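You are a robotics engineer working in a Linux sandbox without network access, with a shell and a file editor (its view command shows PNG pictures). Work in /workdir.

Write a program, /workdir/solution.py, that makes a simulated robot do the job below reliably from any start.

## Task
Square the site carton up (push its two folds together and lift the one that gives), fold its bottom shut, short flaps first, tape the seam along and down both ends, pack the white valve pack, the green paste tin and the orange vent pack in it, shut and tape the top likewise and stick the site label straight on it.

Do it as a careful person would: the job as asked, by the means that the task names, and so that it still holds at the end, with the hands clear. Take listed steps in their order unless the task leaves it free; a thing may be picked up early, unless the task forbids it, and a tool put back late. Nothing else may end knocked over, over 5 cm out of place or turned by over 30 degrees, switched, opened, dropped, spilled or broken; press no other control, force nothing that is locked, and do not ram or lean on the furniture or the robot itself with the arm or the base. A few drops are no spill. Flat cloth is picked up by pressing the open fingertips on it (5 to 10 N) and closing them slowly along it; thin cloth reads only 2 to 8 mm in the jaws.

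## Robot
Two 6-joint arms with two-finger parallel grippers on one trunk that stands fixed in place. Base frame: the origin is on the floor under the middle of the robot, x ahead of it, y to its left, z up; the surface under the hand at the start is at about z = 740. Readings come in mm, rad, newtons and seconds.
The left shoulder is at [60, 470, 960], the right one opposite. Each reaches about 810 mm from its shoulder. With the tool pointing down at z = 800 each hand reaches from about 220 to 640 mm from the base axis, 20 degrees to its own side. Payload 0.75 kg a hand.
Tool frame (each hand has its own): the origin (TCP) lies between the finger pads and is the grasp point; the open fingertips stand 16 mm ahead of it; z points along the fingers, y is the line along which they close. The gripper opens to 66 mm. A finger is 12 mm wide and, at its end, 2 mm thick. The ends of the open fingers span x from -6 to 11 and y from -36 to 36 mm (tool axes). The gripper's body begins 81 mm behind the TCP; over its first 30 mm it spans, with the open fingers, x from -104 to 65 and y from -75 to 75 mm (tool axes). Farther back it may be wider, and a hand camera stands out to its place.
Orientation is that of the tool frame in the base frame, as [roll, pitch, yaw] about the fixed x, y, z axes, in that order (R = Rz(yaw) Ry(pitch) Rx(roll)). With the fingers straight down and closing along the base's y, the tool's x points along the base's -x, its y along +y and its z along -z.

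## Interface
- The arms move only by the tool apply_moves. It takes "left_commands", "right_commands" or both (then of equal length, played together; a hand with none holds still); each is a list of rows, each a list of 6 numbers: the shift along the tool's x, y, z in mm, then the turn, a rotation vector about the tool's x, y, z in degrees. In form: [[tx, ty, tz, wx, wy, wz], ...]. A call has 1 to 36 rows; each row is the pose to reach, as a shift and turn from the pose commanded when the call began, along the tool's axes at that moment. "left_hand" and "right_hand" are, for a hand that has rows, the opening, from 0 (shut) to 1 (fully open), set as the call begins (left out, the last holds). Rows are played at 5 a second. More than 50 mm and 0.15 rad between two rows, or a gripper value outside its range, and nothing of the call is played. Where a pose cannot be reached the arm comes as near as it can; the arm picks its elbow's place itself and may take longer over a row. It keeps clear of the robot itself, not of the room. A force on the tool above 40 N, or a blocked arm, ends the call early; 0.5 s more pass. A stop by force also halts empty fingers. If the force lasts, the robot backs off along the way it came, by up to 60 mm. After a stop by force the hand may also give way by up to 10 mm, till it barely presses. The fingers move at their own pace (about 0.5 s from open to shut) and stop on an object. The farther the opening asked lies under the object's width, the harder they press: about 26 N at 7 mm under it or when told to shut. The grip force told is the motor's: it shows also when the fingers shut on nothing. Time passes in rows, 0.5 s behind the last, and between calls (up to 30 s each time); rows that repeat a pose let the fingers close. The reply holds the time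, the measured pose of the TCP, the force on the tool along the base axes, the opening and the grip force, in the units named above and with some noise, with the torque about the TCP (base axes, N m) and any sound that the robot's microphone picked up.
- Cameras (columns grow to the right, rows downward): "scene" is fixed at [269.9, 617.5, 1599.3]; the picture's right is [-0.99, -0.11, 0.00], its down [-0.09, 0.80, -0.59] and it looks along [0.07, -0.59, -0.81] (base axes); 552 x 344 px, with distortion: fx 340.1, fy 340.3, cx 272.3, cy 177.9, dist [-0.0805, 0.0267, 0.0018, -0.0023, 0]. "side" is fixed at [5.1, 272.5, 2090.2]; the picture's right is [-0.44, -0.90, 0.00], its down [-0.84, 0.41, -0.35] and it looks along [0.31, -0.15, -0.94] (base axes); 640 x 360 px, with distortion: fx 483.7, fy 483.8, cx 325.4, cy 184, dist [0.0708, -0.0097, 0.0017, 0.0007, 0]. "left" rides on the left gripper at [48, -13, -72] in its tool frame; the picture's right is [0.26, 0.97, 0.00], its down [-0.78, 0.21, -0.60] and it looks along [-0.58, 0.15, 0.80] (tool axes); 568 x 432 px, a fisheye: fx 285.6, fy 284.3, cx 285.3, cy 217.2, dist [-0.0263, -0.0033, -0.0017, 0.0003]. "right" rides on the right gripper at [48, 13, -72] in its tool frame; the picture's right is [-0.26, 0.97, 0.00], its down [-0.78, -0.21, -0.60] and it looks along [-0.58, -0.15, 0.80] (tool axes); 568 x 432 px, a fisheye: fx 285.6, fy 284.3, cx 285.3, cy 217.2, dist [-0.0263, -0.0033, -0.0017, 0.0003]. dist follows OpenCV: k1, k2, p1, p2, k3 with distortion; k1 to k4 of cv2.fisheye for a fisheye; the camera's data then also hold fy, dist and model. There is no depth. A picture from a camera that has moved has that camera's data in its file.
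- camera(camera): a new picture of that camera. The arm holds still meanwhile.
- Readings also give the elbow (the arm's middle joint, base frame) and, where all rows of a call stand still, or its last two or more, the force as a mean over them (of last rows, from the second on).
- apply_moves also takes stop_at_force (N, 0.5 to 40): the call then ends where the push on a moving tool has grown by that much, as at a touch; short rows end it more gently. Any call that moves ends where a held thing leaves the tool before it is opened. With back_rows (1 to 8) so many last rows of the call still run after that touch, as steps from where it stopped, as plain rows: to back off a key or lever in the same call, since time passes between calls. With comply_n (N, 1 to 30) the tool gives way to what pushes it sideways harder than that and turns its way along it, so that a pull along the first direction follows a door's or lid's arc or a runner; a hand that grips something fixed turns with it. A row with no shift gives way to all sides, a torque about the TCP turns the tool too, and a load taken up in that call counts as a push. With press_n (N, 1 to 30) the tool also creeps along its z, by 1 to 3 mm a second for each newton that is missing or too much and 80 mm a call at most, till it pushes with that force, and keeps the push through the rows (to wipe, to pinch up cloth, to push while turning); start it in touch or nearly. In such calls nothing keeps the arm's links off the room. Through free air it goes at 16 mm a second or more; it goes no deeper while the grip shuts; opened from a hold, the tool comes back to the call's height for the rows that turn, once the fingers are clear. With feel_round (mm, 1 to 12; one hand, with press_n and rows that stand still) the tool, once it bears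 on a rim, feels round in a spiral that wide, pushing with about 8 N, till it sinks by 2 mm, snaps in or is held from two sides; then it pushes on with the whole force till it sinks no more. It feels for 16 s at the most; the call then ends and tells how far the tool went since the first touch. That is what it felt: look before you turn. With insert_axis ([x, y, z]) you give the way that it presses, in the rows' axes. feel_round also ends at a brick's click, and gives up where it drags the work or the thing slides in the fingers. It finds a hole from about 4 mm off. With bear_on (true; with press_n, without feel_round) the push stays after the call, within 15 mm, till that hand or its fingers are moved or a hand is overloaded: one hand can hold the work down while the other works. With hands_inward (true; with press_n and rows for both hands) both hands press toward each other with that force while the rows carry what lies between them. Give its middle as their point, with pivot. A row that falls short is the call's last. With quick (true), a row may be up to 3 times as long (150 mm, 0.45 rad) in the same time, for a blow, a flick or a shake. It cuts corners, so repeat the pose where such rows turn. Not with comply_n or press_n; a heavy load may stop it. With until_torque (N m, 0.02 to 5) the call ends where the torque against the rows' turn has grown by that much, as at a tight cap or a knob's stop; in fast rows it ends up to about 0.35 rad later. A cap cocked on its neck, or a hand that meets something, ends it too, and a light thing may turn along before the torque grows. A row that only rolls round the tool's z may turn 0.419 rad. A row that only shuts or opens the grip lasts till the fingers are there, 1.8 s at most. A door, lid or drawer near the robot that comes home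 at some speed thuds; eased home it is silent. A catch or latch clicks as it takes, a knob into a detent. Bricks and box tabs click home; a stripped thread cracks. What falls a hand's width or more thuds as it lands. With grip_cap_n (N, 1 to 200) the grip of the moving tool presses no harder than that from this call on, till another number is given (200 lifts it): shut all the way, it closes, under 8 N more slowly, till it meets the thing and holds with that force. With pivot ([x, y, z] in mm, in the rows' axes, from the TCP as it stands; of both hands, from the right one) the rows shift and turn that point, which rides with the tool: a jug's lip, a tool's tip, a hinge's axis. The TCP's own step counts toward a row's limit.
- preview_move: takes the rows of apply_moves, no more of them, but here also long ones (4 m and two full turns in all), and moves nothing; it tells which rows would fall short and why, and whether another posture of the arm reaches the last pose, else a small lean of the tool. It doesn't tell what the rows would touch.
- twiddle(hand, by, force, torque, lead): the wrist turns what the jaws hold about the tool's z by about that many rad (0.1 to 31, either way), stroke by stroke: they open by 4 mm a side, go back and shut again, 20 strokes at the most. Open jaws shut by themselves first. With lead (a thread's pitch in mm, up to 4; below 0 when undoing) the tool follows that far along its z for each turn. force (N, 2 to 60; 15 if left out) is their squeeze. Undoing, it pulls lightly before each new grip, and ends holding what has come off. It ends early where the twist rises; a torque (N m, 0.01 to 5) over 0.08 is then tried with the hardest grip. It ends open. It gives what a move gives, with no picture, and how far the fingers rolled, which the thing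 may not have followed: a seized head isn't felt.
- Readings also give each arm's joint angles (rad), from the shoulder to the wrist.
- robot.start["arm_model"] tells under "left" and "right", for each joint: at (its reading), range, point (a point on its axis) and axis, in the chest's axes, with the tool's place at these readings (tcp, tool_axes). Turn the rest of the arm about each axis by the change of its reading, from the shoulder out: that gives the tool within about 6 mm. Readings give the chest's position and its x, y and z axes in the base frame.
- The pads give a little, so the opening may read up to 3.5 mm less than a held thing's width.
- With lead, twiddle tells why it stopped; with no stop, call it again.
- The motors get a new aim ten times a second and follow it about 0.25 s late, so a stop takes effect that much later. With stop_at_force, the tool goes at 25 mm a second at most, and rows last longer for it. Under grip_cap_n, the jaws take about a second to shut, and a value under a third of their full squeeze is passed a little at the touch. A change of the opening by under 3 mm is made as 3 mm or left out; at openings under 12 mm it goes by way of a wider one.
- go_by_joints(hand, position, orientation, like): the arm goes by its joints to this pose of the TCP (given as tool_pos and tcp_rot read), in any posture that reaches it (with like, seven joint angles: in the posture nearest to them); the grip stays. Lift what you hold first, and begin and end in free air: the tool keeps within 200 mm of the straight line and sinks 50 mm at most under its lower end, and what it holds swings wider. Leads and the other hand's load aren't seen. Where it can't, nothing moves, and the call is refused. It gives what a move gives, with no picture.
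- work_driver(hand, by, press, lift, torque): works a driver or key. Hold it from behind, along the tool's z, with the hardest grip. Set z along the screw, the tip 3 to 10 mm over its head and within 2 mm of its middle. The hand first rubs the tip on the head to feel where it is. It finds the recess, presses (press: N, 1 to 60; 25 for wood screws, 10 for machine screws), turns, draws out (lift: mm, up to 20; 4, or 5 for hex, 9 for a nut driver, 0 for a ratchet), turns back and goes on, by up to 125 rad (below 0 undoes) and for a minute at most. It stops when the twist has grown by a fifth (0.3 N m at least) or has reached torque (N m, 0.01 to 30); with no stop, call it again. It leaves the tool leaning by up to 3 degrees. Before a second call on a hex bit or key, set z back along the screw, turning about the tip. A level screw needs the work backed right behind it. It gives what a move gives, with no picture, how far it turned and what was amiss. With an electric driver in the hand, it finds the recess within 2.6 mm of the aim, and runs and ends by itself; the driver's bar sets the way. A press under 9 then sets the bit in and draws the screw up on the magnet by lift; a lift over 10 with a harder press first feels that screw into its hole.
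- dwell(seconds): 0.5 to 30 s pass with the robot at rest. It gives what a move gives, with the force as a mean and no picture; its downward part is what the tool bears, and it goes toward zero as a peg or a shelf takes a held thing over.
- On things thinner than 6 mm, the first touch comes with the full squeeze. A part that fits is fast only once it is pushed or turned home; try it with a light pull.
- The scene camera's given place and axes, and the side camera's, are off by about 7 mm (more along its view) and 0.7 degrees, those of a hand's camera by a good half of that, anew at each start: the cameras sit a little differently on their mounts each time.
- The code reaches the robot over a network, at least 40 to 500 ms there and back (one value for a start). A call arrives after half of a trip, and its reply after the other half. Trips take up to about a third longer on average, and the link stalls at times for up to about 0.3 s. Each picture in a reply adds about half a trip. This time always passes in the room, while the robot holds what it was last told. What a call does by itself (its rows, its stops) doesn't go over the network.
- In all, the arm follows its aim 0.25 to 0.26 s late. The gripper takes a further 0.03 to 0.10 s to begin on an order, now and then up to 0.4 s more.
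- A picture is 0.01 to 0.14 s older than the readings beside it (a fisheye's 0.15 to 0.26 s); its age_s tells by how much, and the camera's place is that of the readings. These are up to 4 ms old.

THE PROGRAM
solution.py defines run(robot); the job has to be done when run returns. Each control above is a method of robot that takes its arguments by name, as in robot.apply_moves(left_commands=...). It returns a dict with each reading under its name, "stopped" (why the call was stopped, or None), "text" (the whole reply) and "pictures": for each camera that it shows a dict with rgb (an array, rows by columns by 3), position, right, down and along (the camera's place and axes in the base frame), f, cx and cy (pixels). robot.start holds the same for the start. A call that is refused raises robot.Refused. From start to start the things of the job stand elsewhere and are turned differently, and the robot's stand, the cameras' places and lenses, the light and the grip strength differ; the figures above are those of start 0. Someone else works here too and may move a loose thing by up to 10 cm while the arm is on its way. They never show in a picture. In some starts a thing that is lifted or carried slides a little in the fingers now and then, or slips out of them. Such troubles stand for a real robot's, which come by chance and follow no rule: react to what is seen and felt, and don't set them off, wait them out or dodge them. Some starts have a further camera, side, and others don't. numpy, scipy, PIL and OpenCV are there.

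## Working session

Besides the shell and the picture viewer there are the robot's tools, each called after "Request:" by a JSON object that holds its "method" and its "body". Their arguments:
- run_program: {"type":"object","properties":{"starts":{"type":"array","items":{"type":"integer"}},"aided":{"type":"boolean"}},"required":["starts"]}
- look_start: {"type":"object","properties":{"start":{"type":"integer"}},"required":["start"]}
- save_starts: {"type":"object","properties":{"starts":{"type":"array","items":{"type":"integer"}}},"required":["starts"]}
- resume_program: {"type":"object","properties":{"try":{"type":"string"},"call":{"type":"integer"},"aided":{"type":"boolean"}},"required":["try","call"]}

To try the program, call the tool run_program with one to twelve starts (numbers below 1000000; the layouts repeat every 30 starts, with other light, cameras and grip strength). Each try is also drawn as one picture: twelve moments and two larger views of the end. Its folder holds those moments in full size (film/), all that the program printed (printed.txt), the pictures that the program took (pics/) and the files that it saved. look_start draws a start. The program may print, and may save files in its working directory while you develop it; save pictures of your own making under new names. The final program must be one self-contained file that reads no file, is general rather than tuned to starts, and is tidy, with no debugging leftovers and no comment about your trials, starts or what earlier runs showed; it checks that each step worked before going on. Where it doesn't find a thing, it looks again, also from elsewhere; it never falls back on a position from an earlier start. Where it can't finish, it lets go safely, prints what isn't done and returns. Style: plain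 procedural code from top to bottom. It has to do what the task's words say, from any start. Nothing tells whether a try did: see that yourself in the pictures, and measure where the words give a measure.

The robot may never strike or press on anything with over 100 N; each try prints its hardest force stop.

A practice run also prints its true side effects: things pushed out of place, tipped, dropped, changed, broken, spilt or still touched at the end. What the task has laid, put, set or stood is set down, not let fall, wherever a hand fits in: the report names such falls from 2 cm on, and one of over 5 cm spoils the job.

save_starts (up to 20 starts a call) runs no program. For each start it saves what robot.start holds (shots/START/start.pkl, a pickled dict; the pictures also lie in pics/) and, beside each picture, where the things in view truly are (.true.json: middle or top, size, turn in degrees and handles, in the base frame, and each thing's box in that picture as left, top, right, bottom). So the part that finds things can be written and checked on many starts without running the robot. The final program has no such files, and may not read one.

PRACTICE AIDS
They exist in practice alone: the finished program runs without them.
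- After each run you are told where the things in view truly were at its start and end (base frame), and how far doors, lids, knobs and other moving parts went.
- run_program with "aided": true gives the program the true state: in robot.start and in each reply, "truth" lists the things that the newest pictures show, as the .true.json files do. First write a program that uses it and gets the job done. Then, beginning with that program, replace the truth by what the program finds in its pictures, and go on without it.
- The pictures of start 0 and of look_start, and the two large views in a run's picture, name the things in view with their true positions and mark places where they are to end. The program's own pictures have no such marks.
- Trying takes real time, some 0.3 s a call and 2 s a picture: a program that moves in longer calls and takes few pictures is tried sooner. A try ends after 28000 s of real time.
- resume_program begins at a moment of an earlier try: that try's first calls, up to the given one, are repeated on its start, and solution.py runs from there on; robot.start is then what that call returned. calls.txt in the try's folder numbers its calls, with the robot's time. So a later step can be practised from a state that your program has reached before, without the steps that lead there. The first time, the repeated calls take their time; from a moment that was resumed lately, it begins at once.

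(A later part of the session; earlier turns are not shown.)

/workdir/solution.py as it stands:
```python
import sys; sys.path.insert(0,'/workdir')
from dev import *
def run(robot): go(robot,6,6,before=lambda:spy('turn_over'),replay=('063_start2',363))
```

```bash
cd /workdir; cat src/b_room.py src/c_carton.py src/h_look.py
```

```text
# ---------------------------------------------------------------- keeping clear

def lattice(xs, ys, zs, radius):
    return np.array([[x, y, z, radius] for x in xs for y in ys for z in zs], float)


FINGER = np.vstack([lattice(np.array([-1, 0, 1]) * wide + (z + 64) / 24, [r, thick - r], [z], r)
                    for z, wide, thick, r in ((14, 4, 2, 1), (4, 6, 6, 2), (-8, 9, 10, 3), (-20, 11, 14, 4),
                                              (-34, 14, 21, 5), (-48, 18, 26, 6), (-64, 18, 26, 6))])
HAND = np.vstack([lattice([-11, 11], np.linspace(-64, 64, 9), [-86], 11),
                  lattice([30, 52], [-22, 0, 22], [-80], 14),
                  lattice([-46, -65, -84, -103], [-11, 11], [-107, -125], 11),
                  lattice([0], [0], np.linspace(-125, -205, 5), 38)])


def grip_balls(width):
    """The gripper as balls (x, y, z, radius) in the tool frame."""
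    finger = FINGER + [0, width / 2, 0, 0]
    return np.vstack([finger, finger * [1, -1, 1, 1], HAND])


def moved(T, balls):
    return np.column_stack([at(T, balls[:, :3]), balls[:, 3]])


def arm_balls(hand, q, width=None, laden=True):
    upper, fore, _, T = links(hand, q)
    held = [moved(T, S["held"][hand])] if laden and S["held"][hand] is not None else []
    return np.vstack([moved(T, grip_balls(opening(hand) if width is None else width)),
                      moved(fore, lattice([0], [0], np.linspace(0, 280, 8), 38)),
                      moved(upper, lattice([0], [0], [180, 240, 290], 45))] + held)


def block(T, size, centre=(0, 0, 0)):
    return inv(T @ pose(centre)), np.asarray(size, float) / 2


def room(skip=()):
    return [b for name, blocks in S["room"].items() if name not in skip for b in blocks]


def distance(balls, blocks):
    """The least distance between some balls and some blocks."""
    if not blocks:
        return 999.0
    back, half = np.array([b[0] for b in blocks]), np.array([b[1] for b in blocks])
    d = np.abs(balls[:, :3] @ back[:, :3, :3].transpose(0, 2, 1) + back[:, None, :3, 3]) - half[:, None]
    return (np.linalg.norm(np.maximum(d, 0), axis=2) + np.minimum(d.max(2), 0) - balls[:, 3]).min()


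def apart(a, b):
    a, b = a[a[:, 3] > 4.5], b[b[:, 3] > 4.5]
    d2 = (a[:, :3] ** 2).sum(1)[:, None] + (b[:, :3] ** 2).sum(1) - 2 * a[:, :3] @ b[:, :3].T
    return (np.sqrt(np.maximum(d2, 0)) - a[:, 3:] - b[:, 3]).min()


def other(hand):
    return "left" if hand == "right" else "right"


def ease(q):
    """Degrees to the nearest joint limit or stretched joint, where the wrist's counts as well."""
    return leeway(q) if q is None else min(leeway(q), np.degrees(q[4]) - 8)


def margin(hand, poses, skip=(), width=None, beside=None, extra=()):
    """How well an arm can take a run of poses: the least of its clearance (mm) and three times its ease.

    It is to keep clear of the room, of some extra blocks and of the balls beside it."""
    path = [inverse(hand, T) for T in poses]
    least = 3 * min(ease(q) for q in path)
    if least < 0:
        return least - 50
    if len(path) > 1 and np.abs(np.diff(path, axis=0)).max() > 1.7:
        return -50.0
    blocks = room(skip) + list(extra)
    for q in path:
        balls = arm_balls(hand, q, width)
        least = min(least, distance(balls, blocks), 999 if beside is None else apart(balls, beside))
    return least


def choose(rate, options, enough=20.0):
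    """The first option that is rated well enough, or else the best one; with its rating."""
    best = (-9999.0, None)
    for option in options:
        best = max(best, (rate(*option), option), key=lambda b: b[0])
        if best[0] >= enough:
            break
    return best


def route(hand, goal, skip=(), keep=25.0):
    """Corners of a way in joint angles that keeps clear of the room and the other arm."""
    start, blocks, partner = S["aim"][hand], room(skip), arm_balls(other(hand), S["aim"][other(hand)])

    def free(q):
        balls = arm_balls(hand, q)
        return min(distance(balls, blocks), apart(balls, partner) - 10)

    ends = [(q, free(q) - 2) for q in (start, goal)]

    def passable(a, b):
        count = int(np.abs(b - a) @ [600, 600, 500, 250, 300, 150] / 25) + 2
        way = np.linspace(a, b, count)
        for q in way[np.argsort(np.arange(count) * 0.618 % 1)]:
            if free(q) < min(keep, *(there + 40 * np.abs(q - end).max() for end, there in ends)):
                return False
        return True

    if passable(start, goal):
        return [start, goal]
    chance = np.random.default_rng(0)
    trees = [[[start]], [[goal]]]
    for k in range(900):
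        mine, theirs = trees[k % 2], trees[1 - k % 2]
        way = mine[chance.integers(len(mine))]
        lift = np.array([0, -0.5, -0.2, 0, 0, 0]) * chance.random()
        q = way[-1] + (theirs[0][0] - way[-1]) * chance.random() * 0.5 + lift + chance.normal(0, 0.08 + k / 2500, 6)
        if ease(q) < 2 or not passable(way[-1], q):
            continue
        mine.append(way + [q])
        for rest in sorted(theirs, key=lambda w: np.abs(w[-1] - q).sum())[:2]:
            if passable(q, rest[-1]):
                corners = mine[-1] + rest[::-1] if k % 2 == 0 else rest + mine[-1][::-1]
                short = [0]
                while short[-1] < len(corners) - 1:
                    i = short[-1]
                    short.append(next(j for j in range(len(corners) - 1, i, -1)
                                      if j == i + 1 or passable(corners[i], corners[j])))
                return [corners[i] for i in short]
    raise Trouble(f"no clear way was found for the {hand} arm")


def make_way(hand, poses):
    """Park the other arm, if it is idle and would be in the way at some poses."""
    idle = other(hand)
    if opening(idle) > 60 and not S["push"][idle].any():
        beside = arm_balls(idle, S["aim"][idle])
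        if min(apart(arm_balls(hand, q), beside) for q in solved(hand, poses)) < 45:
            travel(idle, PARKED)


def travel(hand, goal, skip=(), speed=200, then=(), **options):
    """Take an arm through free air to joint angles, or to a tool pose from which it then goes on through others."""
    if goal.shape == (4, 4):
        make_way(hand, [goal, *then])
        goal = solved(hand, [goal])[0]
    for q in route(hand, goal, skip)[1:]:
        swing({hand: q}, speed, **options)


def backed(T, by):
    return T @ pose([0, 0, -by])


def withdraw(hand, back=0.0, rise=0.0, speed=70):
    """Draw a hand back along its fingers and then lift it, as far as its joints allow."""
    T = tool(hand)
    way = [backed(T, d) for d in np.arange(5, back + 1, 5)] + [shifted(backed(T, back), d * Z) for d in np.arange(5, rise + 1, 5)]
    way = [W for W in way if leeway(inverse(hand, W)) > 1]
    if way:
        follow({hand: way}, speed)


def furnish(edge):
    """The fixed things: the bench from its front edge on, and the robot's own stand."""
    S["room"]["bench"] = [block(pose([edge + 400, 0, BENCH - 100]), [800, 2400, 200])]
    S["room"]["stand"] = [block(pose([-10, 0, 735]), [400, 1300, 200])]


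# ---------------------------------------------------------------- the carton's shape

LENGTH, WIDTH, HEIGHT, BOARD, FLAP = 227.0, 157.0, 105.5, 3.5, 76.0
STILTS = 51.0 + FLAP  # height of the carton's middle when it stands on straight flaps
FAR, BACK, NEAR, FRONT = range(4)  # its sides, along +x, +y, -x and -y; FAR and NEAR are the short ones
SIDES = ("far", "back", "near", "front")
OPEN, SHUT = (0, 0, 0, 0), (90, 90, 90, 90)


def carton(K, upper=OPEN, lower=OPEN, shear=0.0):
    """K is its middle, with x along its length and z toward the upper flaps; flaps count degrees inward."""
    return dict(K=K, upper=np.array(upper, float), lower=np.array(lower, float), shear=shear)


def lying(B, angle, upper=OPEN, lower=OPEN):
    """The carton on its front wall, whose middle is at B, with the short walls raised by an angle."""
    return carton(B @ pose([75 * cosd(angle), 0, BOARD + 75 * sind(angle)], turn(90 * X)), upper, lower, angle - 90)


def lying_on(box):
    """The middle of the wall that a lying carton rests on."""
    return box["K"] @ inv(lying(np.eye(4), box["shear"] + 90)["K"])


def hinge(box, side, end=1):
    """Frame of a flap's crease: x along it, y inward, z along the straight flap."""
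    across = rot_z(np.radians(box["shear"])) @ Y
    if side in (FAR, NEAR):
        out, middle, rise = (1 - side) * np.cross(across, Z), (1 - side) * 110 * X, 47.0
    else:
        out, middle, rise = (2 - side) * Y, (2 - side) * 75 * across, 51.0
    return box["K"] @ pose(middle + out * BOARD / 2 + end * rise * Z, np.column_stack([np.cross(-out, end * Z), -out, end * Z]))


def flap(box, side, angle, end=1):
    """Frame of a flap that is folded inward by an angle."""
    return hinge(box, side, end) @ pose(np.zeros(3), rot_x(-np.radians(angle)))


def carton_parts(box, without=()):
    parts = []
    for side in range(4):
        span, rise = (150, 47) if side in (FAR, NEAR) else (220, 51)
        parts.append(part(hinge(box, side), [span + 2, BOARD, 2 * rise + 2], "card", [0, 0, -rise]))
        parts += [part(flap(box, side, box[name][side], end), [span - 4, BOARD, FLAP], "card", [0, 0, FLAP / 2])
                  for end, name in ((1, "upper"), (-1, "lower")) if end < 0 or side not in without]
    return parts


def outline(parts, spacing=30.0):
    """Balls along the edges of some flat parts."""
    balls = []
    for T, _, half, _ in parts:
        steps = [np.linspace(-h, h, int(2 * h / spacing) + 2) if h > 5 else [0.0] for h in half]
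        points = lattice(*steps, 2.0)
        balls.append(moved(T, points[(np.abs(points[:, :3]) > half - 1e-6).any(1)]))
    return np.vstack(balls)


# ---------------------------------------------------------------- looking again

def vantage(hand, target, away, bearing=0.0):
    """A tool pose from which a hand's camera sees a point past the fingers; the bearing counts from the arm's own."""
    radial = np.degrees(np.arctan2(*(target - SHOULDER[hand][:3, 3])[1::-1]))
    beside = arm_balls(other(hand), S["aim"][other(hand)])

    def stand(farther, aside, slope, roll):
        heading = radial + bearing + aside
        way = np.array([cosd(slope) * cosd(heading), cosd(slope) * sind(heading), -sind(slope)])
        rotation = axes(way, x=-Z) @ turn(roll * Z) @ turn(17 * Y)
        return pose(target - way * (away + farther) - rotation @ S["mount"][hand][:3, 3], rotation)

    rating, option = choose(lambda *o: margin(hand, [stand(*o)], beside=beside),
                            product((0, 60, 130), (0, 20, -20, 40, -40), (55, 45, 65, 35), (0, 50, -50)), 35)
    return stand(*option) if rating > 10 else None


def peer(hand, target, away=380.0, bearing=0.0):
    """A list with one picture of a point, or an empty one if the hand cannot get a sight of it."""
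    T = vantage(hand, np.asarray(target, float), away, bearing)
    if T is None:
        return []
    travel(hand, T, grip={hand: 66})
    return [look(hand)]


def see(name, hands=(L, R)):
    """Find a thing anew, near where it last was: first from close by, then from farther off and from other sides."""
    for away, bearing in ((300, 0), (420, 35), (480, -35)):
        target = at(S["at"][name], 30 * Z)
        views = [view for hand in hands for view in peer(hand, target, away + 100 * (name == "flat carton"), bearing)]
        if views and find(name, views, S["at"][name], 150 if away < 450 else 300):
            return S["at"][name]
    raise Trouble(f"the {name} was not found again")


def still_there(name, hand):
    """Whether a last look from close by shows a thing where it was seen; small differences are taken over."""
    T = S["at"][name]
    numbers, share, _ = fit(lambda p: shape(name, placed(*p)), [*T[:2, 3], yaw_of(T)],
                            [5, 5, 0.01 if name == "paste tin" else 3], [look(hand)], [name], 8, 8)
    if share < 0.35 or np.hypot(*(numbers[:2] - T[:2, 3])) > 12:
        return False
    note(name, placed(*numbers))
    return True


def note_carton(box):
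    S["carton"], S["room"]["carton"] = box, as_blocks(carton_parts(box))
    return box


def fit_carton(box, views, play_mm=15.0, flaps=(10, 10, 10, 10)):
    """Fit the carton to some pictures, where it may have moved by some mm and its upper flaps by some degrees."""
    K = shifted(box["K"], (BENCH - min(T[2, 3] - np.abs(T[2, :3]) @ half for T, _, half, _ in carton_parts(box))) * Z)
    flaps = np.where(box["upper"] == 90, 0, flaps)

    def varied(p):
        shear = box["shear"] + p[4]
        sink = 75 * (cosd(shear) - cosd(box["shear"])) * (K[2, 2] < 0.5)
        return carton(shifted(turned(K, K[:3, 3], p[3] * Z), p[:3] + sink * Z), box["upper"] + p[5:9] * (flaps > 0), box["lower"] + p[9:], shear)

    loose = np.where(box["lower"] < 60, 6.0, 0.01)
    spread = [play_mm, play_mm, 1.0, play_mm / 2, 8.0 if loose.min() > 1 else 0.01, *np.maximum(flaps, 1e-6), *loose]
    numbers, share, _ = fit(lambda p: carton_parts(varied(p)), np.zeros(13), spread, views, CARTON, play_mm)
    return varied(numbers), share


def sweep_for_carton(box, views):
    """Fits of the carton that start from the likeliest places around where it last was."""
    K, lies = box["K"], box["K"][2, 2] < 0.5
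    size = (LENGTH, 2 * STILTS) if lies else (LENGTH, WIDTH)
    top = WIDTH * np.array([-sind(box["shear"]), 0, cosd(box["shear"])]) if lies else (K[2, 3] - BENCH + 50) * Z
    slices = [((*size, 1), "card", share * top - top[0] / 2 * X, 4) for share in (0, 0.5, 1)]
    places = spot(slices, views, K[:3, 3], np.full(2, 170), list(yaw_of(K) + np.arange(-48, 49, 8)))
    return [fit_carton(dict(box, K=shifted(turned(K, K[:3, 3], (yaw - yaw_of(K)) * Z), np.r_[x, y, K[2, 3]] - K[:3, 3])), views, 30)
            for _, (x, y, yaw) in places]


def see_carton(box, moving=(L, R), play_mm=15.0, flaps=(10, 10, 10, 10), others=()):
    """Look at the carton, which should be about as given, or else like one of some others.

    The hands that are not moving look from where they are."""
    note_carton(box)
    for bearing in (0, 30, -30):
        views = [view for hand in SIDE for view in (peer(hand, box["K"][:3, 3], 400, bearing * SIDE[hand])
                                                    if hand in moving else [look(hand)])]
        seen, share = fit_carton(box, views, play_mm, flaps)
        for guess in (box, *others):
            if share < 0.78:
                tries = [(seen, share), fit_carton(guess, views, 35, flaps)] + sweep_for_carton(guess, views) * (len(moving) == 2)
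                seen, share = fit_carton(max(tries, key=lambda t: t[1])[0], views, 10, flaps)
        if share > 0.62:
            return note_carton(seen)
    raise Trouble("the carton does not look as it should")
```

```bash
cd /workdir; cat src/k_fold.py src/l_pack.py src/i_goods.py
```

```text
# ---------------------------------------------------------------- folding an end shut

def folded(box, **angles_by_side):
    upper = box["upper"].copy()
    for name, angle in angles_by_side.items():
        upper[SIDES.index(name)] = angle
    return dict(box, upper=upper)


def fold_short(side, over):
    """Pinch a short flap, roll it inward, and press it so far over that it stays nearly flat."""
    box = S["carton"]
    start = box["upper"][side]

    def on(angle, tilt=0, width=34):
        return finger_on(box, side, angle, tilt, width, np.interp(angle, [90, 150], [52, 42]))

    if start < 45:
        travel(R, backed(on(start, start, BOARD), 50), grip={R: 40})
        follow({R: [on(start, start, BOARD)]}, 60)
        settle({R: on(start, start, BOARD)})
        pinch(R)
        follow({R: [on(a, a, BOARD) for a in np.linspace(start, 53, 7)[1:]]}, 70)
        for angle, tilt, width in ((57, 42, 11), (62, 30, 19), (72, 15, 28), (90, 0, 34)):
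            follow({R: [on(angle, tilt, width)]}, 60, grip={R: width})
    else:
        travel(R, shifted(on(start), 50 * Z), grip={R: 34})
        follow({R: [on(start)]}, 50)
    follow({R: [on(a) for a in np.linspace(90, over, 4)]}, 50)
    follow({R: [on(a) for a in np.linspace(over, over - 62, 4)[1:]]}, 50)
    withdraw(R, 0, 100)
    see_carton(folded(box, **{SIDES[side]: over / 2 + 3}), play_mm=22, flaps=(6, 6, 6, 6))


def fold_back_flap():
    """The right hand wedges both short flaps down, and the left one rolls the back flap over them."""
    box = S["carton"]
    grip, start = plan_pinch(box)[1], box["upper"][BACK]
    travel(L, backed(end_pinch(box, start, *grip), 55), grip={L: 36})
    follow({L: [end_pinch(box, start, *grip)]}, 60)
    settle({L: end_pinch(box, start, *grip)})
    pinch(L)
    follow({L: [end_pinch(box, a, *grip) for a in (start / 2, 0)]}, 50)
    travel(R, wedge(box, 55), grip={R: 66})
    settle({R: wedge(box, 55)})
    follow({R: [wedge(box, -18)]}, 40)
    follow({L: [end_pinch(box, a, *grip) for a in (12, 25, 38)]}, 50)
    set_grip(R, 44)
    follow({R: [wedge(box, 90)]}, 80)
    follow({L: [end_pinch(box, a, *grip) for a in (50, 64)]}, 50)
    box = see_carton(folded(box, far=88, back=62, near=88), (R,), flaps=(5, 10, 5, 10))
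    if box["upper"][BACK] < 50:
        raise Trouble("the back flap has not gone over the short ones")


def fold_front_flap():
    """One right finger pushes the front flap over while the other takes the back flap over from the left hand."""
    box = S["carton"]

    def on(angle):
        return finger_on(box, FRONT, angle, 0, 64, 55)

    start = box["upper"][FRONT]
    outside = shifted(on(start), -16 * box["K"][:3, 1])
    travel(R, shifted(outside, 45 * Z), grip={R: 64})
    follow({R: [outside]}, 60)
    follow({R: [on(a) for a in np.linspace(start, 68, 6)]}, 50, push={R: 0 * Z})
    set_grip(L, 14)
    withdraw(L, 55, 0, 50)
    follow({R: [on(79), on(90)]}, 40, push={R: -2 * Z})
    bear({R: -6 * Z})
    box = see_carton(folded(box, far=90, back=80, near=90, front=82), (L,), 20, (0, 5, 0, 5))
    press_down(L, on_top(box["K"], -70, 0, 0, *plan_near_hold(box["K"])[1]), 8, 36)
    ease_off(R, 60)
    box = see_carton(dict(box, upper=np.array(SHUT, float)), (R,))
    if at(inv(box["K"]) @ tool(L), TIP)[2] > HEIGHT / 2 + 9:
        raise Trouble("the long flaps do not lie flat")


def press_down(hand, T, newtons, width):
    travel(hand, shifted(T, 25 * Z), grip={hand: width})
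    follow({hand: [T]}, 40, push={hand: 0 * Z})
    bear({hand: -newtons * Z})


def ease_off(hand, rise):
    bear({hand: 0 * Z})
    withdraw(hand, 0, rise)


def shut_end(over):
    """Fold the upper end shut, short flaps first; the left hand stays on it."""
    S["work"] = plan_work(S["carton"]["K"][2, 3] - BENCH, CARTON)
    place_carton(rate_work)
    for side in (NEAR, FAR):
        for _ in range(3):
            if S["carton"]["upper"][side] < 64:
                fold_short(side, over)
    if min(S["carton"]["upper"][[NEAR, FAR]]) < 58:
        raise Trouble("the short flaps do not stay down")
    place_carton(rate_work, seen=True)
    fold_back_flap()
    fold_front_flap()


# ---------------------------------------------------------------- taping

def roll(K, stops, speed=25):
    """Lead the gun's roller through stops (x, z, pitch, push along x, push along z). Returns the rips heard."""
    S["rips"] = 0
    for stop in np.array(stops, float):
        way = []
        for x, z, pitch, *push in np.linspace(S.get("roller", stop), stop, 5)[1:]:
            G, push = gun_on(K, x, z, pitch), K[:3, [0, 2]] @ push
            T = G @ S["in hand"][2]
            twist = np.cross(at(G, ROLLER) - T[:3, 3], push) @ G[:3, 2] / 1000
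            give = np.sign(twist) * np.interp(abs(twist), [0, 0.54, 0.86, 1.12, 1.4], [0, 0.4, 2, 5, 8])
            way.append(turned(T, T[:3, 3], give * G[:3, 2]))
        follow({R: way}, speed, push={R: push})
        S["roller"] = stop
        check_hold()
    return S["rips"]


def tape_seam():
    """Run the gun up the far wall, along the seam and down the near wall, while the left hand holds the carton."""
    take_gun()
    place, K = S["at"]["tape gun"], S["carton"]["K"]
    (pitch,) = plan_stroke(K)[1]
    x, z = LENGTH / 2 + 12.5, HEIGHT / 2 + 12.5
    travel(R, gun_on(K, x + 30, 20, pitch) @ S["in hand"][2], speed=120)
    see_held_gun([look(R)])
    bear({L: -15 * Z})
    S.pop("roller", None)
    roll(K, [(x + 15, -12, pitch, 0, 0)], 50)
    roll(K, [(x, -12, pitch, 0, 0), (x, -12, pitch, -6.5, 0)], 15)
    far = roll(K, [(x, z - 14.5, pitch, -6.5, 0)])
    far += roll(K, [(x - 3.7, z - 3.7, pitch - 4, -4.5, -4.5), (x - 12.5, z, pitch - 7, 0, -7)], 10)
    top = roll(K, [(13, z, 62, 0, -7)])
    bear({L: 0 * Z})
    follow({L: [shifted(tool(L), 15 * Z - 20 * K[:3, 0])]}, 60)
    along, *hold = plan_side_hold(K)[1]
    press_down(L, on_top(K, along, 55, *hold), 15, 20)
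    top += roll(K, [(-66, z, 50, 0, -7), (-106, z, 32, 0, -7), (-108, z, 32, 0, -2), (-x - 1, z - 4, 30, 0, -1)])
    near = roll(K, [(-x - 1, z - 18, 30, 0, 0), (-x, z - 18, 30, 6.5, 0)], 15)
    near += roll(K, [(-x, -8, 28, 6.5, 0)])
    roll(K, [(-x, -8, 28, 0, 0), (-x - 30, -4, 28, 0, 0)])
    ease_off(L, 40)
    withdraw(R, 0, 60)
    travel(L, PARKED, grip={L: 66})
    print("rips", far, top, near)
    lay_gun(around(place))


# ---------------------------------------------------------------- turning the carton over

def turn_over():
    """Squeeze the carton between both hands by two upright edges, and roll it over onto its taped end."""
    box = place_carton(lambda K: plan_flip(K)[0])
    poses = flipping(box["K"], *plan_flip(box["K"])[1])
    ways = {hand: plan_edge(hand, poses)[1] for hand in SIDE}

    def squeeze(K, newtons, down=0.0):
        return {hand: -s * newtons * K[:3, :3] @ DIAGONAL - down * Z for hand, s in SIDE.items()}

    for hand, way in ways.items():
        travel(hand, way[0], grip={hand: 66})
    follow({hand: way[1:2] for hand, way in ways.items()}, 40, push=squeeze(poses[0], 0),grip={L:66,R:66})
    bear(squeeze(poses[0], 15), 5)
    for hand in SIDE:
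        carry(hand, np.zeros((0, 4)))
    for k in range(1, len(poses)):
        follow({hand: [way[k + 1]] for hand, way in ways.items()}, 90 if k < len(poses) - 1 else 30, push=squeeze(poses[k], 15))
    for hand in SIDE:
        carry(hand)
    bear(squeeze(poses[-1], 7, 3))
    bear(squeeze(poses[-1], 0), 5)
    follow({hand: way[-1:] for hand, way in ways.items()}, 50)
    see_carton(carton(upright(poses[-1]), OPEN, SHUT), play_mm=22, flaps=(12, 12, 12, 12))


# ---------------------------------------------------------------- packing

def plan_taking(name, T):
    return choose(lambda heading: rate_grip(R, name, T, packing_grip(name, heading)), product(headings(name)))


def pack(name):
    """Bring a good within the right hand's reach, and set it on the carton's floor."""
    S["work"] = plan_packing(MOVABLE)
    place_carton(lambda K: 99 if np.hypot(*(K - S["work"])[:2, 3]) < 15 and abs(yaw_of(K) - yaw_of(S["work"])) < 6 else 0)
    for _ in range(5):
        rating, (heading,) = plan_taking(name, see(name))
        if rating > 6:
            break
        if not move_good(name, lambda T: plan_taking(name, T)[0] > 14):
            raise Trouble(f"the {name} cannot be brought within reach")
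    take_good(R, name, packing_grip(name, heading))
    box = S["carton"]
    inward, outward = stowing(box["K"], name, 38 * (sind(box["upper"][NEAR]) - sind(box["upper"][FAR])))
    travel(R, inward[0], then=inward, speed=150)
    settle({R: inward[0]})
    check_hold()
    follow({R: inward[1:3]}, 60)
    settle({R: inward[2]})
    follow({R: inward[3:4]}, 40)
    follow({R: inward[4:]}, 25, push={R: -1.5 * Z})
    release()
    del S["room"][name]
    follow({R: outward}, 60)
    set_grip(R, 66, 1)


# ---------------------------------------------------------------- the label

def stick_label():
    """Peel the label off the feeder, lay it on the carton's top beside the seam and dab it down."""
    K = place_carton(lambda K: plan_label(K)[0])["K"]
    see("feeder", (L,))
    (skew,) = plan_label(K)[1]
    travel(L, peeling(skew)[0], grip={L: 24})
    settle({L: peeling(skew)[0]}, 1)
    follow({L: peeling(skew)[1:2]}, 30)
    settle({L: peeling(skew)[1]}, 1)
    set_grip(L, 0, 4, grip_cap_n=200)
    follow({L: peeling(skew)[2:]}, 30)
    carry(L, lattice([0, 15, 25], [-35, 0, 35], [30, 70, 110], 10))
    travel(L, laying(K, -28, 80, skew), speed=130)
    settle({L: laying(K, -28, 80, skew)})
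    follow({L: [laying(K, x, height, skew) for x, height in ((-28, 50), (-36, 35), (-42, 18), (-44, 6))]}, 25)
    carry(L)

    def dab(x, y, rise=0.0):
        return K @ tip_at([x, 34 + y, HEIGHT / 2 + 1 + rise], axes([0, 0.2, -1], x=-Y))

    press_down(R, dab(25, 0), 6, 0)
    set_grip(L, 7)
    follow({L: [laying(K, -74, 6, skew)]}, 20)
    follow({L: [laying(K, -104, 30, skew)]}, 40)
    travel(L, PARKED, grip={L: 66})
    for x, y in ((0, 0), (-38, 0), (-42, 24), (0, 26), (42, 24), (42, -24), (0, -26), (-42, -24)):
        ease_off(R, 14)
        follow({R: [dab(x, y, 14)]}, 80)
        follow({R: [dab(x, y)]}, 40, push={R: 0 * Z})
        bear({R: -8 * Z})
    ease_off(R, 60)


# ---------------------------------------------------------------- handling the goods and the gun

BENCH_LENGTH = 1300.0


def on_bench(balls, inset):
    x, y = balls[:, 0], balls[:, 1]
    return x.min() > S["edge"] + inset and S["left edge"] - BENCH_LENGTH + inset < y.min() and y.max() < S["left edge"] - inset


def good_balls(name, T):
    return outline(shape(name, T)[:1], 20)


def spread_for(name):
    return min(66, size_of(name)[1] + 17)


def rate_grip(hand, name, T, grip):
    """How well a hand takes a good that stands at T."""
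    return margin(hand, [backed(T @ grip, 60), T @ grip, shifted(T @ grip, 30 * Z)], ("bench", name), spread_for(name))


def grips_for(name):
    """The hands and grips that can take a good where it stands; awkward ones only if no plain one has room."""
    slide, rated = {"valve pack": 22, "paste tin": 6, "vent pack": 9}[name], []
    for depth, roll, along in product((15, 11), (0, 10, -10), (0, slide, -slide)):
        for lean, hand, heading in product((0, 24, 12, 36, 48), (L, R), headings(name)):
            grip = good_grip(name, heading, lean, along, roll, depth)
            rated.append((rate_grip(hand, name, S["at"][name], grip) - abs(roll) / 3 + (depth - 15) / 2, hand, grip))
        if sum(rating > 12 for rating, hand, _ in rated if hand == L) > 3:
            break
    least = max(min(12, max(rating for rating, hand, _ in rated if hand == L) - 4), -6)
    return sum(([(hand, grip) for rating, h, grip in rated if h == hand and rating > least][:12] for hand in SIDE), [])


def take_good(hand, name, grip):
    """Pick a good up, where it has just been seen. Returns the tool's pose in its frame."""
    travel(hand, backed(S["at"][name] @ grip, 60), grip={hand: spread_for(name)})
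    if not still_there(name, hand):
        raise Trouble(f"the {name} is no longer where it was")
    T = S["at"][name] @ grip
    follow({hand: [backed(T, 25), T]}, 50)
    settle({hand: T})
    if abs(set_grip(hand, 0, 8, grip_cap_n=10) - size_of(name)[1] + 1) > 5:
        raise Trouble(f"the {name} was not caught squarely")
    taken = inv(S["at"][name]) @ tool(hand)
    taken = taken @ pose((inv(taken) @ grip)[1, 3] * Y)
    del S["room"][name]
    carry(hand, good_balls(name, inv(taken)), 1.0)
    S["in hand"] = (hand, name, taken)
    follow({hand: [shifted(T, 30 * Z)]}, 50)
    return taken


def check_hold():
    hand, name, _ = S["in hand"]
    if opening(hand) < 12:
        raise Trouble(f"the {name} has slipped out of the fingers")


def release():
    """Open the hand that holds a thing, which is then where the hand has brought it."""
    hand, name, taken = S.pop("in hand")
    T = tool(hand) @ inv(taken)
    set_grip(hand, 54 if name == "tape gun" else spread_for(name), grip_cap_n=200)
    carry(hand)
    note(name, placed(*T[:2, 3], yaw_of(T)))


def set_down(place):
    """Lower the thing in the hand onto the bench, and lift the hand off."""
    hand, _, taken = S["in hand"]
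    T = place @ taken
    check_hold()
    follow({hand: [shifted(T, 8 * Z)]}, 50)
    follow({hand: [shifted(T, -1 * Z)]}, 20, push={hand: -1.5 * Z})
    release()
    follow({hand: [shifted(T, 65 * Z)]}, 70)
    set_grip(hand, 66, 1)


def move_good(name, suits):
    """Take a good to the nearest free place that suits. False if no hand can do so at present."""
    T, things, grips = S["at"][name], room(("bench", "stand", name)), grips_for(name)
    spots = sorted(product(np.arange(S["edge"] + 40, 620, 20), range(-120, 560, 20)), key=lambda p: np.hypot(*(p - T[:2, 3])))
    for (x, y), spin in product(spots, (0, 25, -25, 50, -50, 75, -75, 100, -100, 125, -125)) if grips else ():
        place = placed(x, y, yaw_of(T) + spin)
        balls = good_balls(name, place)
        if on_bench(balls, 10) and distance(balls, things) > 30 and suits(place):
            rating, (hand, grip) = choose(lambda hand, grip: rate_grip(hand, name, place, grip), grips, 10)
            if rating >= 10:
                travel(hand, shifted(place @ take_good(hand, name, grip), 30 * Z), speed=130)
                set_down(place)
                return True
    return False


def make_room(zones):
    """Move the goods and the gun out of some blocks."""
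    def clear(name, T, by):
        return distance(good_balls(name, T), zones) > by

    while blocking := [name for name in GOODS if not clear(name, S["at"][name], 0)]:
        for name in blocking:
            see(name)
            if clear(name, S["at"][name], 0) or move_good(name, lambda T: clear(name, T, 15)):
                break
        else:
            raise Trouble("the goods cannot be moved out of the carton's way")
    G = S["at"]["tape gun"]
    if distance(moved(G, GUN_BALLS), zones) < 0 or rate_gun(G, GUN_GRIP) < 10:
        take_gun()
        places = product(np.arange(S["edge"] + 130, 600, 25), range(-720, -440, 25), (15, 25, 5))
        places = sorted(places, key=lambda p: np.hypot(*(p[:2] - G[:2, 3])) + abs(p[2] - 15))
        lay_gun([placed(*p) for p in places], lambda T: min(distance(moved(T, GUN_BALLS), zones) + 5, rate_gun(T, GUN_GRIP)))


def rate_gun(G, grip):
    return margin(R, [shifted(G @ grip, rise * Z) for rise in (0, 70)], ("bench", "tape gun"), 54)


def take_gun():
    """Pick the gun up by its handle; where the wrist needs it, the hand comes askew and the jaws turn the gun."""
    def askew(skew):
        G = S["at"]["tape gun"]
        return turned(G, at(G, GUN_GRIP[:3, 3]), skew * Z)

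    see("tape gun", (R,))
    _, (slant, skew) = choose(lambda slant, skew: rate_gun(askew(skew), gun_grip(slant)),
                              product((45, 39, 33), (0, 5, -5, 9, -9)), 8)
    travel(R, shifted(askew(skew) @ gun_grip(slant), 70 * Z), grip={R: 54})
    if not still_there("tape gun", R):
        raise Trouble("the tape gun is no longer where it was")
    T = askew(skew) @ gun_grip(slant)
    follow({R: [shifted(T, 35 * Z), T]}, 50)
    settle({R: T}, 1)
    if abs(set_grip(R, 0, 5, grip_cap_n=200) - 22) > 4:
        raise Trouble("the tape gun's handle was missed")
    S.setdefault("gun home", S["at"]["tape gun"])
    del S["room"]["tape gun"]
    S["gun slant"] = slant
    hold_gun(gun_grip(51))
    follow({R: [shifted(T, 70 * Z)]}, 40)


def hold_gun(taken):
    S["in hand"] = (R, "tape gun", taken)
    carry(R, moved(inv(taken), GUN_BALLS), 4.0, at(inv(taken), [15, -5, 29]), at(inv(taken), ROLLER))


def see_held_gun(views):
    """Find how the gun lies in the jaws, which it turns in under its own weight."""
    check_hold()
    taken = S["in hand"][2]

    def varied(p):
        return shifted(turned(taken, taken[:3, 3], p[3:]), p[:3])

    tries = [fit(lambda p: shape("tape gun", tool(R) @ inv(varied(p))), [along, 0, 0, 0, droop, 0], [5, 1.5, 3, 2, 6, 2.5],
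                 views, (), 20, 8) for along, droop in ((0, 0), (0, 8), (0, -8), (-12, -8), (12, 0))]
    numbers, share, _ = max(tries, key=lambda t: t[1] - 0.002 * np.linalg.norm(t[0]))
    if share > 0.4:
        hold_gun(varied(numbers))
    return share > 0.4


def lay_gun(places, suits=lambda T: 99):
    """Lay the gun down at the first of some places that has room and suits."""
    def rate(T):
        balls = moved(T, GUN_BALLS)
        return worst((lambda: 99 if on_bench(balls[7:], 25) and on_bench(balls, -25) else -99, lambda: suits(T),
                      lambda: distance(balls, room(("bench", "stand"))), lambda: rate_gun(T, gun_grip(S["gun slant"]))))

    _, (place,) = choose(rate, [(T,) for T in places], 18)
    travel(R, shifted(place @ gun_grip(S["gun slant"]), 70 * Z), speed=120)
    see_held_gun([look(R)])
    S["in hand"] = (R, "tape gun", pose(S["in hand"][2][:3, 3], gun_grip(S["gun slant"])[:3, :3]))
    set_down(place)


def around(T):
    """Places close to one, the closest first."""
    options = sorted(product((0, 14, -14, 24), (0, -14, 14), (0, 6, -6, 12, -12)), key=lambda d: np.hypot(*d[:2]) + 2 * abs(d[2]))
    return [placed(T[0, 3] + dx, T[1, 3] + dy, yaw_of(T) + spin) for dx, dy, spin in options]
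```

```bash
cd /workdir; cat dev.py tools/build.py tools/stub.sh tools/ed.py; ls runs | tail -30
```

```text
"""development harness: loads src/*.py into one namespace, logs calls, saves checkpoints for resume"""
import glob, pickle, os, json, sys, time, traceback
for _f in sorted(glob.glob('/workdir/src/*.py')):
    exec(compile(open(_f).read(), _f, 'exec'), globals())
np.set_printoptions(precision=1, suppress=True, linewidth=200)
NM={'flat carton':'site carton','feeder':'site label','tape gun':'blue tape gun','leaflet':'carton leaflet','valve pack':'white valve pack','paste tin':'green paste tin','vent pack':'orange vent pack'}
LOG=[None]
def log(*a):
    s=' '.join(f'{x:.1f}' if isinstance(x,float) else str(x) for x in a)
    if LOG[0]: LOG[0].write(f"{S['robot'].n:4d} {s}\n"); LOG[0].flush()
    else: print(s)
SKIP=('play','follow','swing','g','bear','set_grip','where','<lambda>','<listcomp>','go','run','settle','look','<module>','wrapped')
def where():
    return '/'.join([f.name for f in traceback.extract_stack() if f.name not in SKIP and '/workdir/src' in f.filename][-2:])
class Counted:
    def __init__(s, robot, n=0): s.r = robot; s.n = n; s.start = robot.start; s.Refused = robot.Refused; s.truth = {}; s.note(robot.start); s.fresh=[]
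    def note(s, r):
        for t in r.get('truth') or []: s.truth[t['name']] = dict(t, call=s.n)
    def __getattr__(s, k):
        f = getattr(s.r, k)
        def g(**kw):
            s.n += 1; os.makedirs('replies',exist_ok=True)
            if s.n<=REPLAY[1]:
                src=os.path.realpath(f'/workdir/runs/{REPLAY[0]}/replies/{s.n}.pkl'); kind,r=pickle.load(open(src,'rb')); os.symlink(src,f'replies/{s.n}.pkl')
                assert kind==k,f'replay differs at {s.n}: {kind} was recorded, {k} is asked'
            else:
                r = f(**kw); r={a:b for a,b in r.items() if a!='pictures' or k=='camera'}; pickle.dump((k,r),open(f'replies/{s.n}.pkl','wb'))
            s.note(r); s.fresh = r.get('truth') or s.fresh
            if r.get('stopped'): log('  [stopped:', r['stopped'][:90], where(), ']')
            extra = [l[:150] for l in r.get('text', '').split('\n') if l and not l.startswith(('clock', 'left_', 'right_', 'chest', 'taken', 'left joints', 'right joints','stop','heard: rip'))]
            if extra: log('  [', extra, where(), ']')
            fr=[x for x in traceback.extract_stack() if '/workdir/src' in x.filename and x.name not in SKIP]
            t=f"{s.n} {k[:6]} {fr[-1].name if fr else ''}:{fr[-1].lineno if fr else ''} "+(kw.get('camera') or '')
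            for h in SIDE:
                if h+'_commands' in kw: t+=f" {h[0].upper()}{len(kw[h+'_commands'])} {np.array(r[h+'_tool_pos']).round()} F{np.array(r[h+'_force']).round()} w{r[h+'_grip_width']}"
            open('trace.txt','a').write(t+' '+' '.join(l for l in r.get('text','').split('\n') if l.startswith('heard'))+'\n')
            return r
        return g
REPLAY=['',0]
def live(): return S['robot'].n>=REPLAY[1]
def checkpoint(name):
    r = S['robot']; d = {k: v for k, v in S.items() if k != 'robot'}; tr = os.path.basename(os.getcwd())
    pickle.dump((d, r.n, r.truth, tr), open(f'/workdir/state/{name}.pkl', 'wb')); log('CHECKPOINT', name, tr, r.n)
def offline(name):
    import types
    d, n, truth, tr = pickle.load(open(f'/workdir/state/{name}.pkl', 'rb')); S.update(d); S['robot']=types.SimpleNamespace(truth=truth,n=n,tr=tr); return truth
def restore(robot, name):
    truth=offline(name); S['robot'] = Counted(robot, S['robot'].n); S['robot'].truth = {**truth, **S['robot'].truth}
def surveyed(n):
    T=offline(f'cal{n}'); S.update(pickle.load(open(f'/workdir/data/found{n}.pkl','rb')))
    for h in SIDE: carry(h)
    return T
def startno(): return int(os.getcwd().split('start')[-1].split('_')[0])
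def tru(name): return S['robot'].truth[name]
def truthpose(T,name):
    t=T.get(NM[name])
    if not t: return None
    G=placed(*t['centre'][:2],t['yaw'])
    return {'flat carton':G@pose(75*X),'feeder':G@spun(90*Z),'leaflet':G@spun(90*Z)@pose(-96*X)}.get(name,G)
def frame_fit():
    """rigid map from the truth's frame to mine, from the things found in the survey"""
    P=[(truthpose(S['robot'].truth,n)[:3,3],S['at'][n][:3,3]) for n in THINGS if n!='leaflet' and NM[n] in S['robot'].truth]
    a,b=np.array(P).transpose(1,0,2)
    S['frame']=placed(*least_squares(lambda p:(at(placed(*p,0),a)-b)[:,:2].ravel(),np.zeros(3),loss='soft_l1').x,0)
def mine(p): return at(S.get('frame',np.eye(4)),p)
def peek(cams=('scene',)):
    for c in cams: S['robot'].camera(camera=c)
def carton_error(box,age=4):
    """truth minus model: shift, turn, true upper flaps, true shear"""
    T=S['robot'].truth; H={(s,e):hinge(box,s,e)[:3,3] for s in range(4) for e in(1,-1)}; a=[]; b=[]; up=np.full(4,np.nan); low=up.copy()
    for n,t in T.items():
        if n.endswith('flap') and t['call']>=S['robot'].n-age:
            p=mine(t['pivot']); k=min(H,key=lambda k:np.linalg.norm(H[k]-p)); a.append(H[k]); b.append(p); (up if k[1]>0 else low)[k[0]]=t['now']
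    if len(a)<3: return None
    a,b=np.array(a),np.array(b); Rm=Rotation.align_vectors(b-b.mean(0),a-a.mean(0))[0].as_matrix()
    d=b.mean(0)+Rm@(box['K'][:3,3]-a.mean(0))-box['K'][:3,3]
    w=[T[k] for k in('site carton left wall','site carton right wall') if k in T]
    return d,angles(Rm),up,low,max(w,key=lambda t:t['call'])['now']-90
def true_K(box):
    e=carton_error(box); return pose(box['K'][:3,3]+e[0],turn(e[1])@box['K'][:3,:3])
def carton_report(box,label=''):
    e=carton_error(box); K=box['K']
    if e: log(label,'K',K[:3,3].round(),round(yaw_of(K)),'err',e[0],e[1],'upper',box['upper'].round(),'true',e[2].round(),'shear %.0f/%.0f'%(box['shear'],e[4]))
    else: log(label,'K',K[:3,3].round(),round(yaw_of(K)),'upper',box['upper'].round(),'shear %.0f'%box['shear'])
def gun_true():
    t=tru('blue tape gun'); R0=(tool(R)@inv(S['in hand'][2]))[:3,:3]; c=np.array(t['centre']); h=np.array(t['handles'][0])-c
    def res(w):
        M=turn(w)@R0
        return np.r_[(M@[-93,-18,0]-h)/0.5,(np.degrees(np.arccos(np.clip(M[2,2],-1,1)))-t['tilt'])/0.4,wrap(yaw_of(M)-t['yaw'])*np.hypot(*M[:2,0])/0.4,w/50]
    return S['frame']@pose(c,turn(least_squares(res,np.zeros(3)).x)@R0)@pose(-29*Z)
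def wrap_fn(name,after):
    f=globals()[name]
    def wrapped(*a,**k):
        r=f(*a,**k)
        try: after(r,*a,**k)
        except Exception as e: log('   (report failed',name,repr(e)[:80],')')
        return r
    globals()[name]=wrapped
def spy(*names):
    """after each live move made directly by these functions, take a picture and log the truth"""
    def after(r,paths,*a,**k):
        fr=[x for x in traceback.extract_stack() if '/workdir/src' in x.filename and x.name not in SKIP]
        if fr[-1].name not in names: return
        if not live() and pickle.load(open(f"/workdir/runs/{REPLAY[0]}/replies/{S['robot'].n+1}.pkl",'rb'))[0]!='camera': return
        peek(); T=S['robot'].truth; t=T['site carton']; e=carton_error(S['carton'],0) if 'carton' in S and fr[-1].name!='open_fold' else None
        s=f"   {fr[-1].name}:{fr[-1].lineno}"+''.join(f" {h[0].upper()} lag{gap(forward(h,S['aim'][h]),tool(h))[:3]} F{force(h).round()} w{opening(h)}" for h in paths)
        w=max((T[k] for k in('site carton left wall','site carton right wall')),key=lambda t:t['call'])['now']
        if e and fr[-1].name!='fold_over': s+=f" K{e[0].round()}{e[1].round()} up{e[2].round()} sh{e[4]:.0f}"
        else: s+=f" C{t['centre']} y{t['yaw']} t{t['tilt']} wall {w}"
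        if S.get('in hand',(0,0))[1]=='tape gun' and 'carton' in S and T['blue tape gun']['call']==S['robot'].n:
            K=true_K(S['carton']) if e else S['carton']['K']; G=inv(K)@gun_true(); s+=f" roller{at(G,ROLLER)} pitch {np.degrees(np.arctan2(-G[2,0],G[2,1])):.0f} yaw {np.degrees(np.arcsin(G[1,0])):.0f} rips {S['rips']}"
        log(s)
    wrap_fn('play',after)
def watch():
    def a_fit(r,box,views,*a,**k):
        S['share']=r[1]; os.path.exists(f"fit{S['robot'].n}.pkl") or pickle.dump((box,[{k:v for k,v in w.items() if k not in('tones','clear')} for w in views],a,k,{k:v for k,v in S.items() if k!='robot'},S['robot'].truth,S['robot'].n),open(f"fit{S['robot'].n}.pkl",'wb'))
    wrap_fn('fit_carton',a_fit)
    wrap_fn('see_carton',lambda r,*a,**k:carton_report(r,f"{where().split('/')[-1]} share {S['share']:.2f}"))
    def a_see(r,name,*a,**k):
        T=S['at'][name]; G=truthpose(S['robot'].truth,name) if S['robot'].fresh else None
        log(where().split('/')[-1],name,r is not False,T[:2,3].round(),round(yaw_of(T)),*(('err',(mine(G[:3,3])-T[:3,3])[:2],float(wrap(yaw_of(S['frame']@G)-yaw_of(T),180))) if G is not None else ()))
    wrap_fn('see',a_see); wrap_fn('still_there',a_see)
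    def a_gun(r,*a):
        G=tool(R)@inv(S['in hand'][2]); log('held gun',r,'off grip',gap(GUN_GRIP,S['in hand'][2]),*(('roller err',at(gun_true(),ROLLER)-at(G,ROLLER)) if S['robot'].fresh else ()))
    wrap_fn('see_held_gun',a_gun)
    f=globals()['let_go']
    def noted_let_go():
        e=sys.exc_info()[1]; log('   AT',' < '.join(f'{f.name}:{f.lineno}' for f in traceback.extract_tb(e.__traceback__)[::-1] if f.name not in SKIP)); peek(); f()
    globals()['let_go']=noted_let_go
def go(robot,first=0,last=99,tag='s',source=None,before=None,replay=('',0),retry=False):
    """run the steps first..last with a checkpoint after each"""
    REPLAY[:]=replay; n=startno(); LOG[0]=open('log.txt','w'); globals()['print']=log
    if first==0: begin(Counted(robot))
    elif source=='cal':
        surveyed(n); t=S['robot']; S['robot']=Counted(robot,t.n); S['robot'].truth=t.truth; frame_fit()
    else: restore(robot,source or f'{tag}{n}_{first}')
    watch()
    if before: before()
    for k in range(first,min(last+1,len(STEPS))):
        log('==',k,STEPS[k][0],'t=%.0f'%S['reply']['clock'])
        try: attempt(STEPS[k][1]) if retry else STEPS[k][1]()
        except Exception as e:
            log('FAILED',repr(e),' < '.join(f'{f.name}:{f.lineno}' for f in traceback.extract_tb(e.__traceback__)[::-1] if f.name!='wrapped')); peek(); return
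        if k==0 and S['robot'].truth: frame_fit()
        checkpoint(f'{tag}{n}_{k+1}')
    log('END t=%.0f'%S['reply']['clock'])
def replay_view(tr,n):
    rep=lambda k:pickle.load(open(f'/workdir/runs/{tr}/replies/{k}.pkl','rb'))[1]
    r=S['robot']; S['robot']=type('R',(),dict(dwell=lambda s,**k:rep(n-1),camera=lambda s,**k:rep(n)))()
    v=look(list(rep(n)['pictures'])[0]); S['robot']=r
    for t in rep(n).get('truth') or []: r.truth[t['name']]=dict(t,call=n)
    return v
def why(hand,poses,skip=(),width=None):
    out=[]
    for T in poses:
        q=inverse(hand,T)
        if q is None: out.append('far'); continue
        b=arm_balls(hand,q,width); d={n:distance(b,bl) for n,bl in S['room'].items() if n not in skip}
        j=np.argmin(np.minimum(q-LOW,HIGH-q)); d[f'ease(q{j+1},q3={np.degrees(q[2]):.0f},q5={np.degrees(q[4]):.0f})']=3*ease(q); n=min(d,key=d.get); out.append(f'{n}:{d[n]:.0f}')
    return ' '.join(out)
def survey_views(n):
    T=offline(f'cal{n}'); V=pickle.load(open(f'/workdir/data/views{n}.pkl','rb')); S['white']={}
    for v in V:
        if 'arms' not in v: v['arms']=np.vstack([arm_balls(h,v['read']+S['offset'][h] if v['name']==h else PARKED,66) for h in SIDE])
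    balance(V); return T,V
def draw(view,parts,zoom=1,others=[]):
    im=view['rgb'][:,:,::-1].copy(); im[uncovered(view)==0]//=2; im[uncovered(view)==0,0]+=50; im=cv2.resize(im,None,fx=zoom,fy=zoom,interpolation=cv2.INTER_CUBIC)
    r=rim_profiles(parts,view,others,3,6.)
    if r:
        for p,f in zip(r['pixels'],r['free']): cv2.circle(im,tuple(int(x) for x in (p+.5)*zoom),1,(0,255,0) if f else (255,0,255),-1)
    return cv2.rotate(im,cv2.ROTATE_180)
def sheet(ims,cols=3,w=480,out='/workdir/view/a.png'):
    sys.path.insert(0, '/workdir/tools'); from mont import mont
    mont(ims, out, cols, w)
import glob
s=''.join(open(f).read() for f in sorted(glob.glob('/workdir/src/*.py')))
open('/workdir/solution.py','w').write(s); compile(s,'solution.py','exec'); print(len(s.split('\n')),'lines')
#!/bin/bash
printf "import sys; sys.path.insert(0,'/workdir')\nfrom dev import *\ndef run(robot): go(robot,$1)\n" > /workdir/solution.py; cat /workdir/solution.py | tail -1
import os; os.chdir('/workdir')
def sub(p,a,b):
    p='src/'+p+'.py' if '.' not in p else p; s=open(p).read(); assert a in s,(p,a); open(p,'w').write(s.replace(a,b))
def cut(p,a,b,new):
    p='src/'+p+'.py' if '.' not in p else p; s=open(p).read(); i=s.index(a); j=s.index(b,i) if b else len(s); open(p,'w').write(s[:i]+new+s[j:])
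055_start23
055_start24
055_start25
055_start26
055_start27
055_start28
055_start29
056_start4
057_start4
058_start4
059_start4
060_start4
061_start4
062_start0
062_start1
062_start2
062_start3
062_start5
062_start7
063_start0
063_start1
063_start2
063_start3
063_start5
063_start7
064_start2
065_start2
066_start2
067_start2
pack048.py
```

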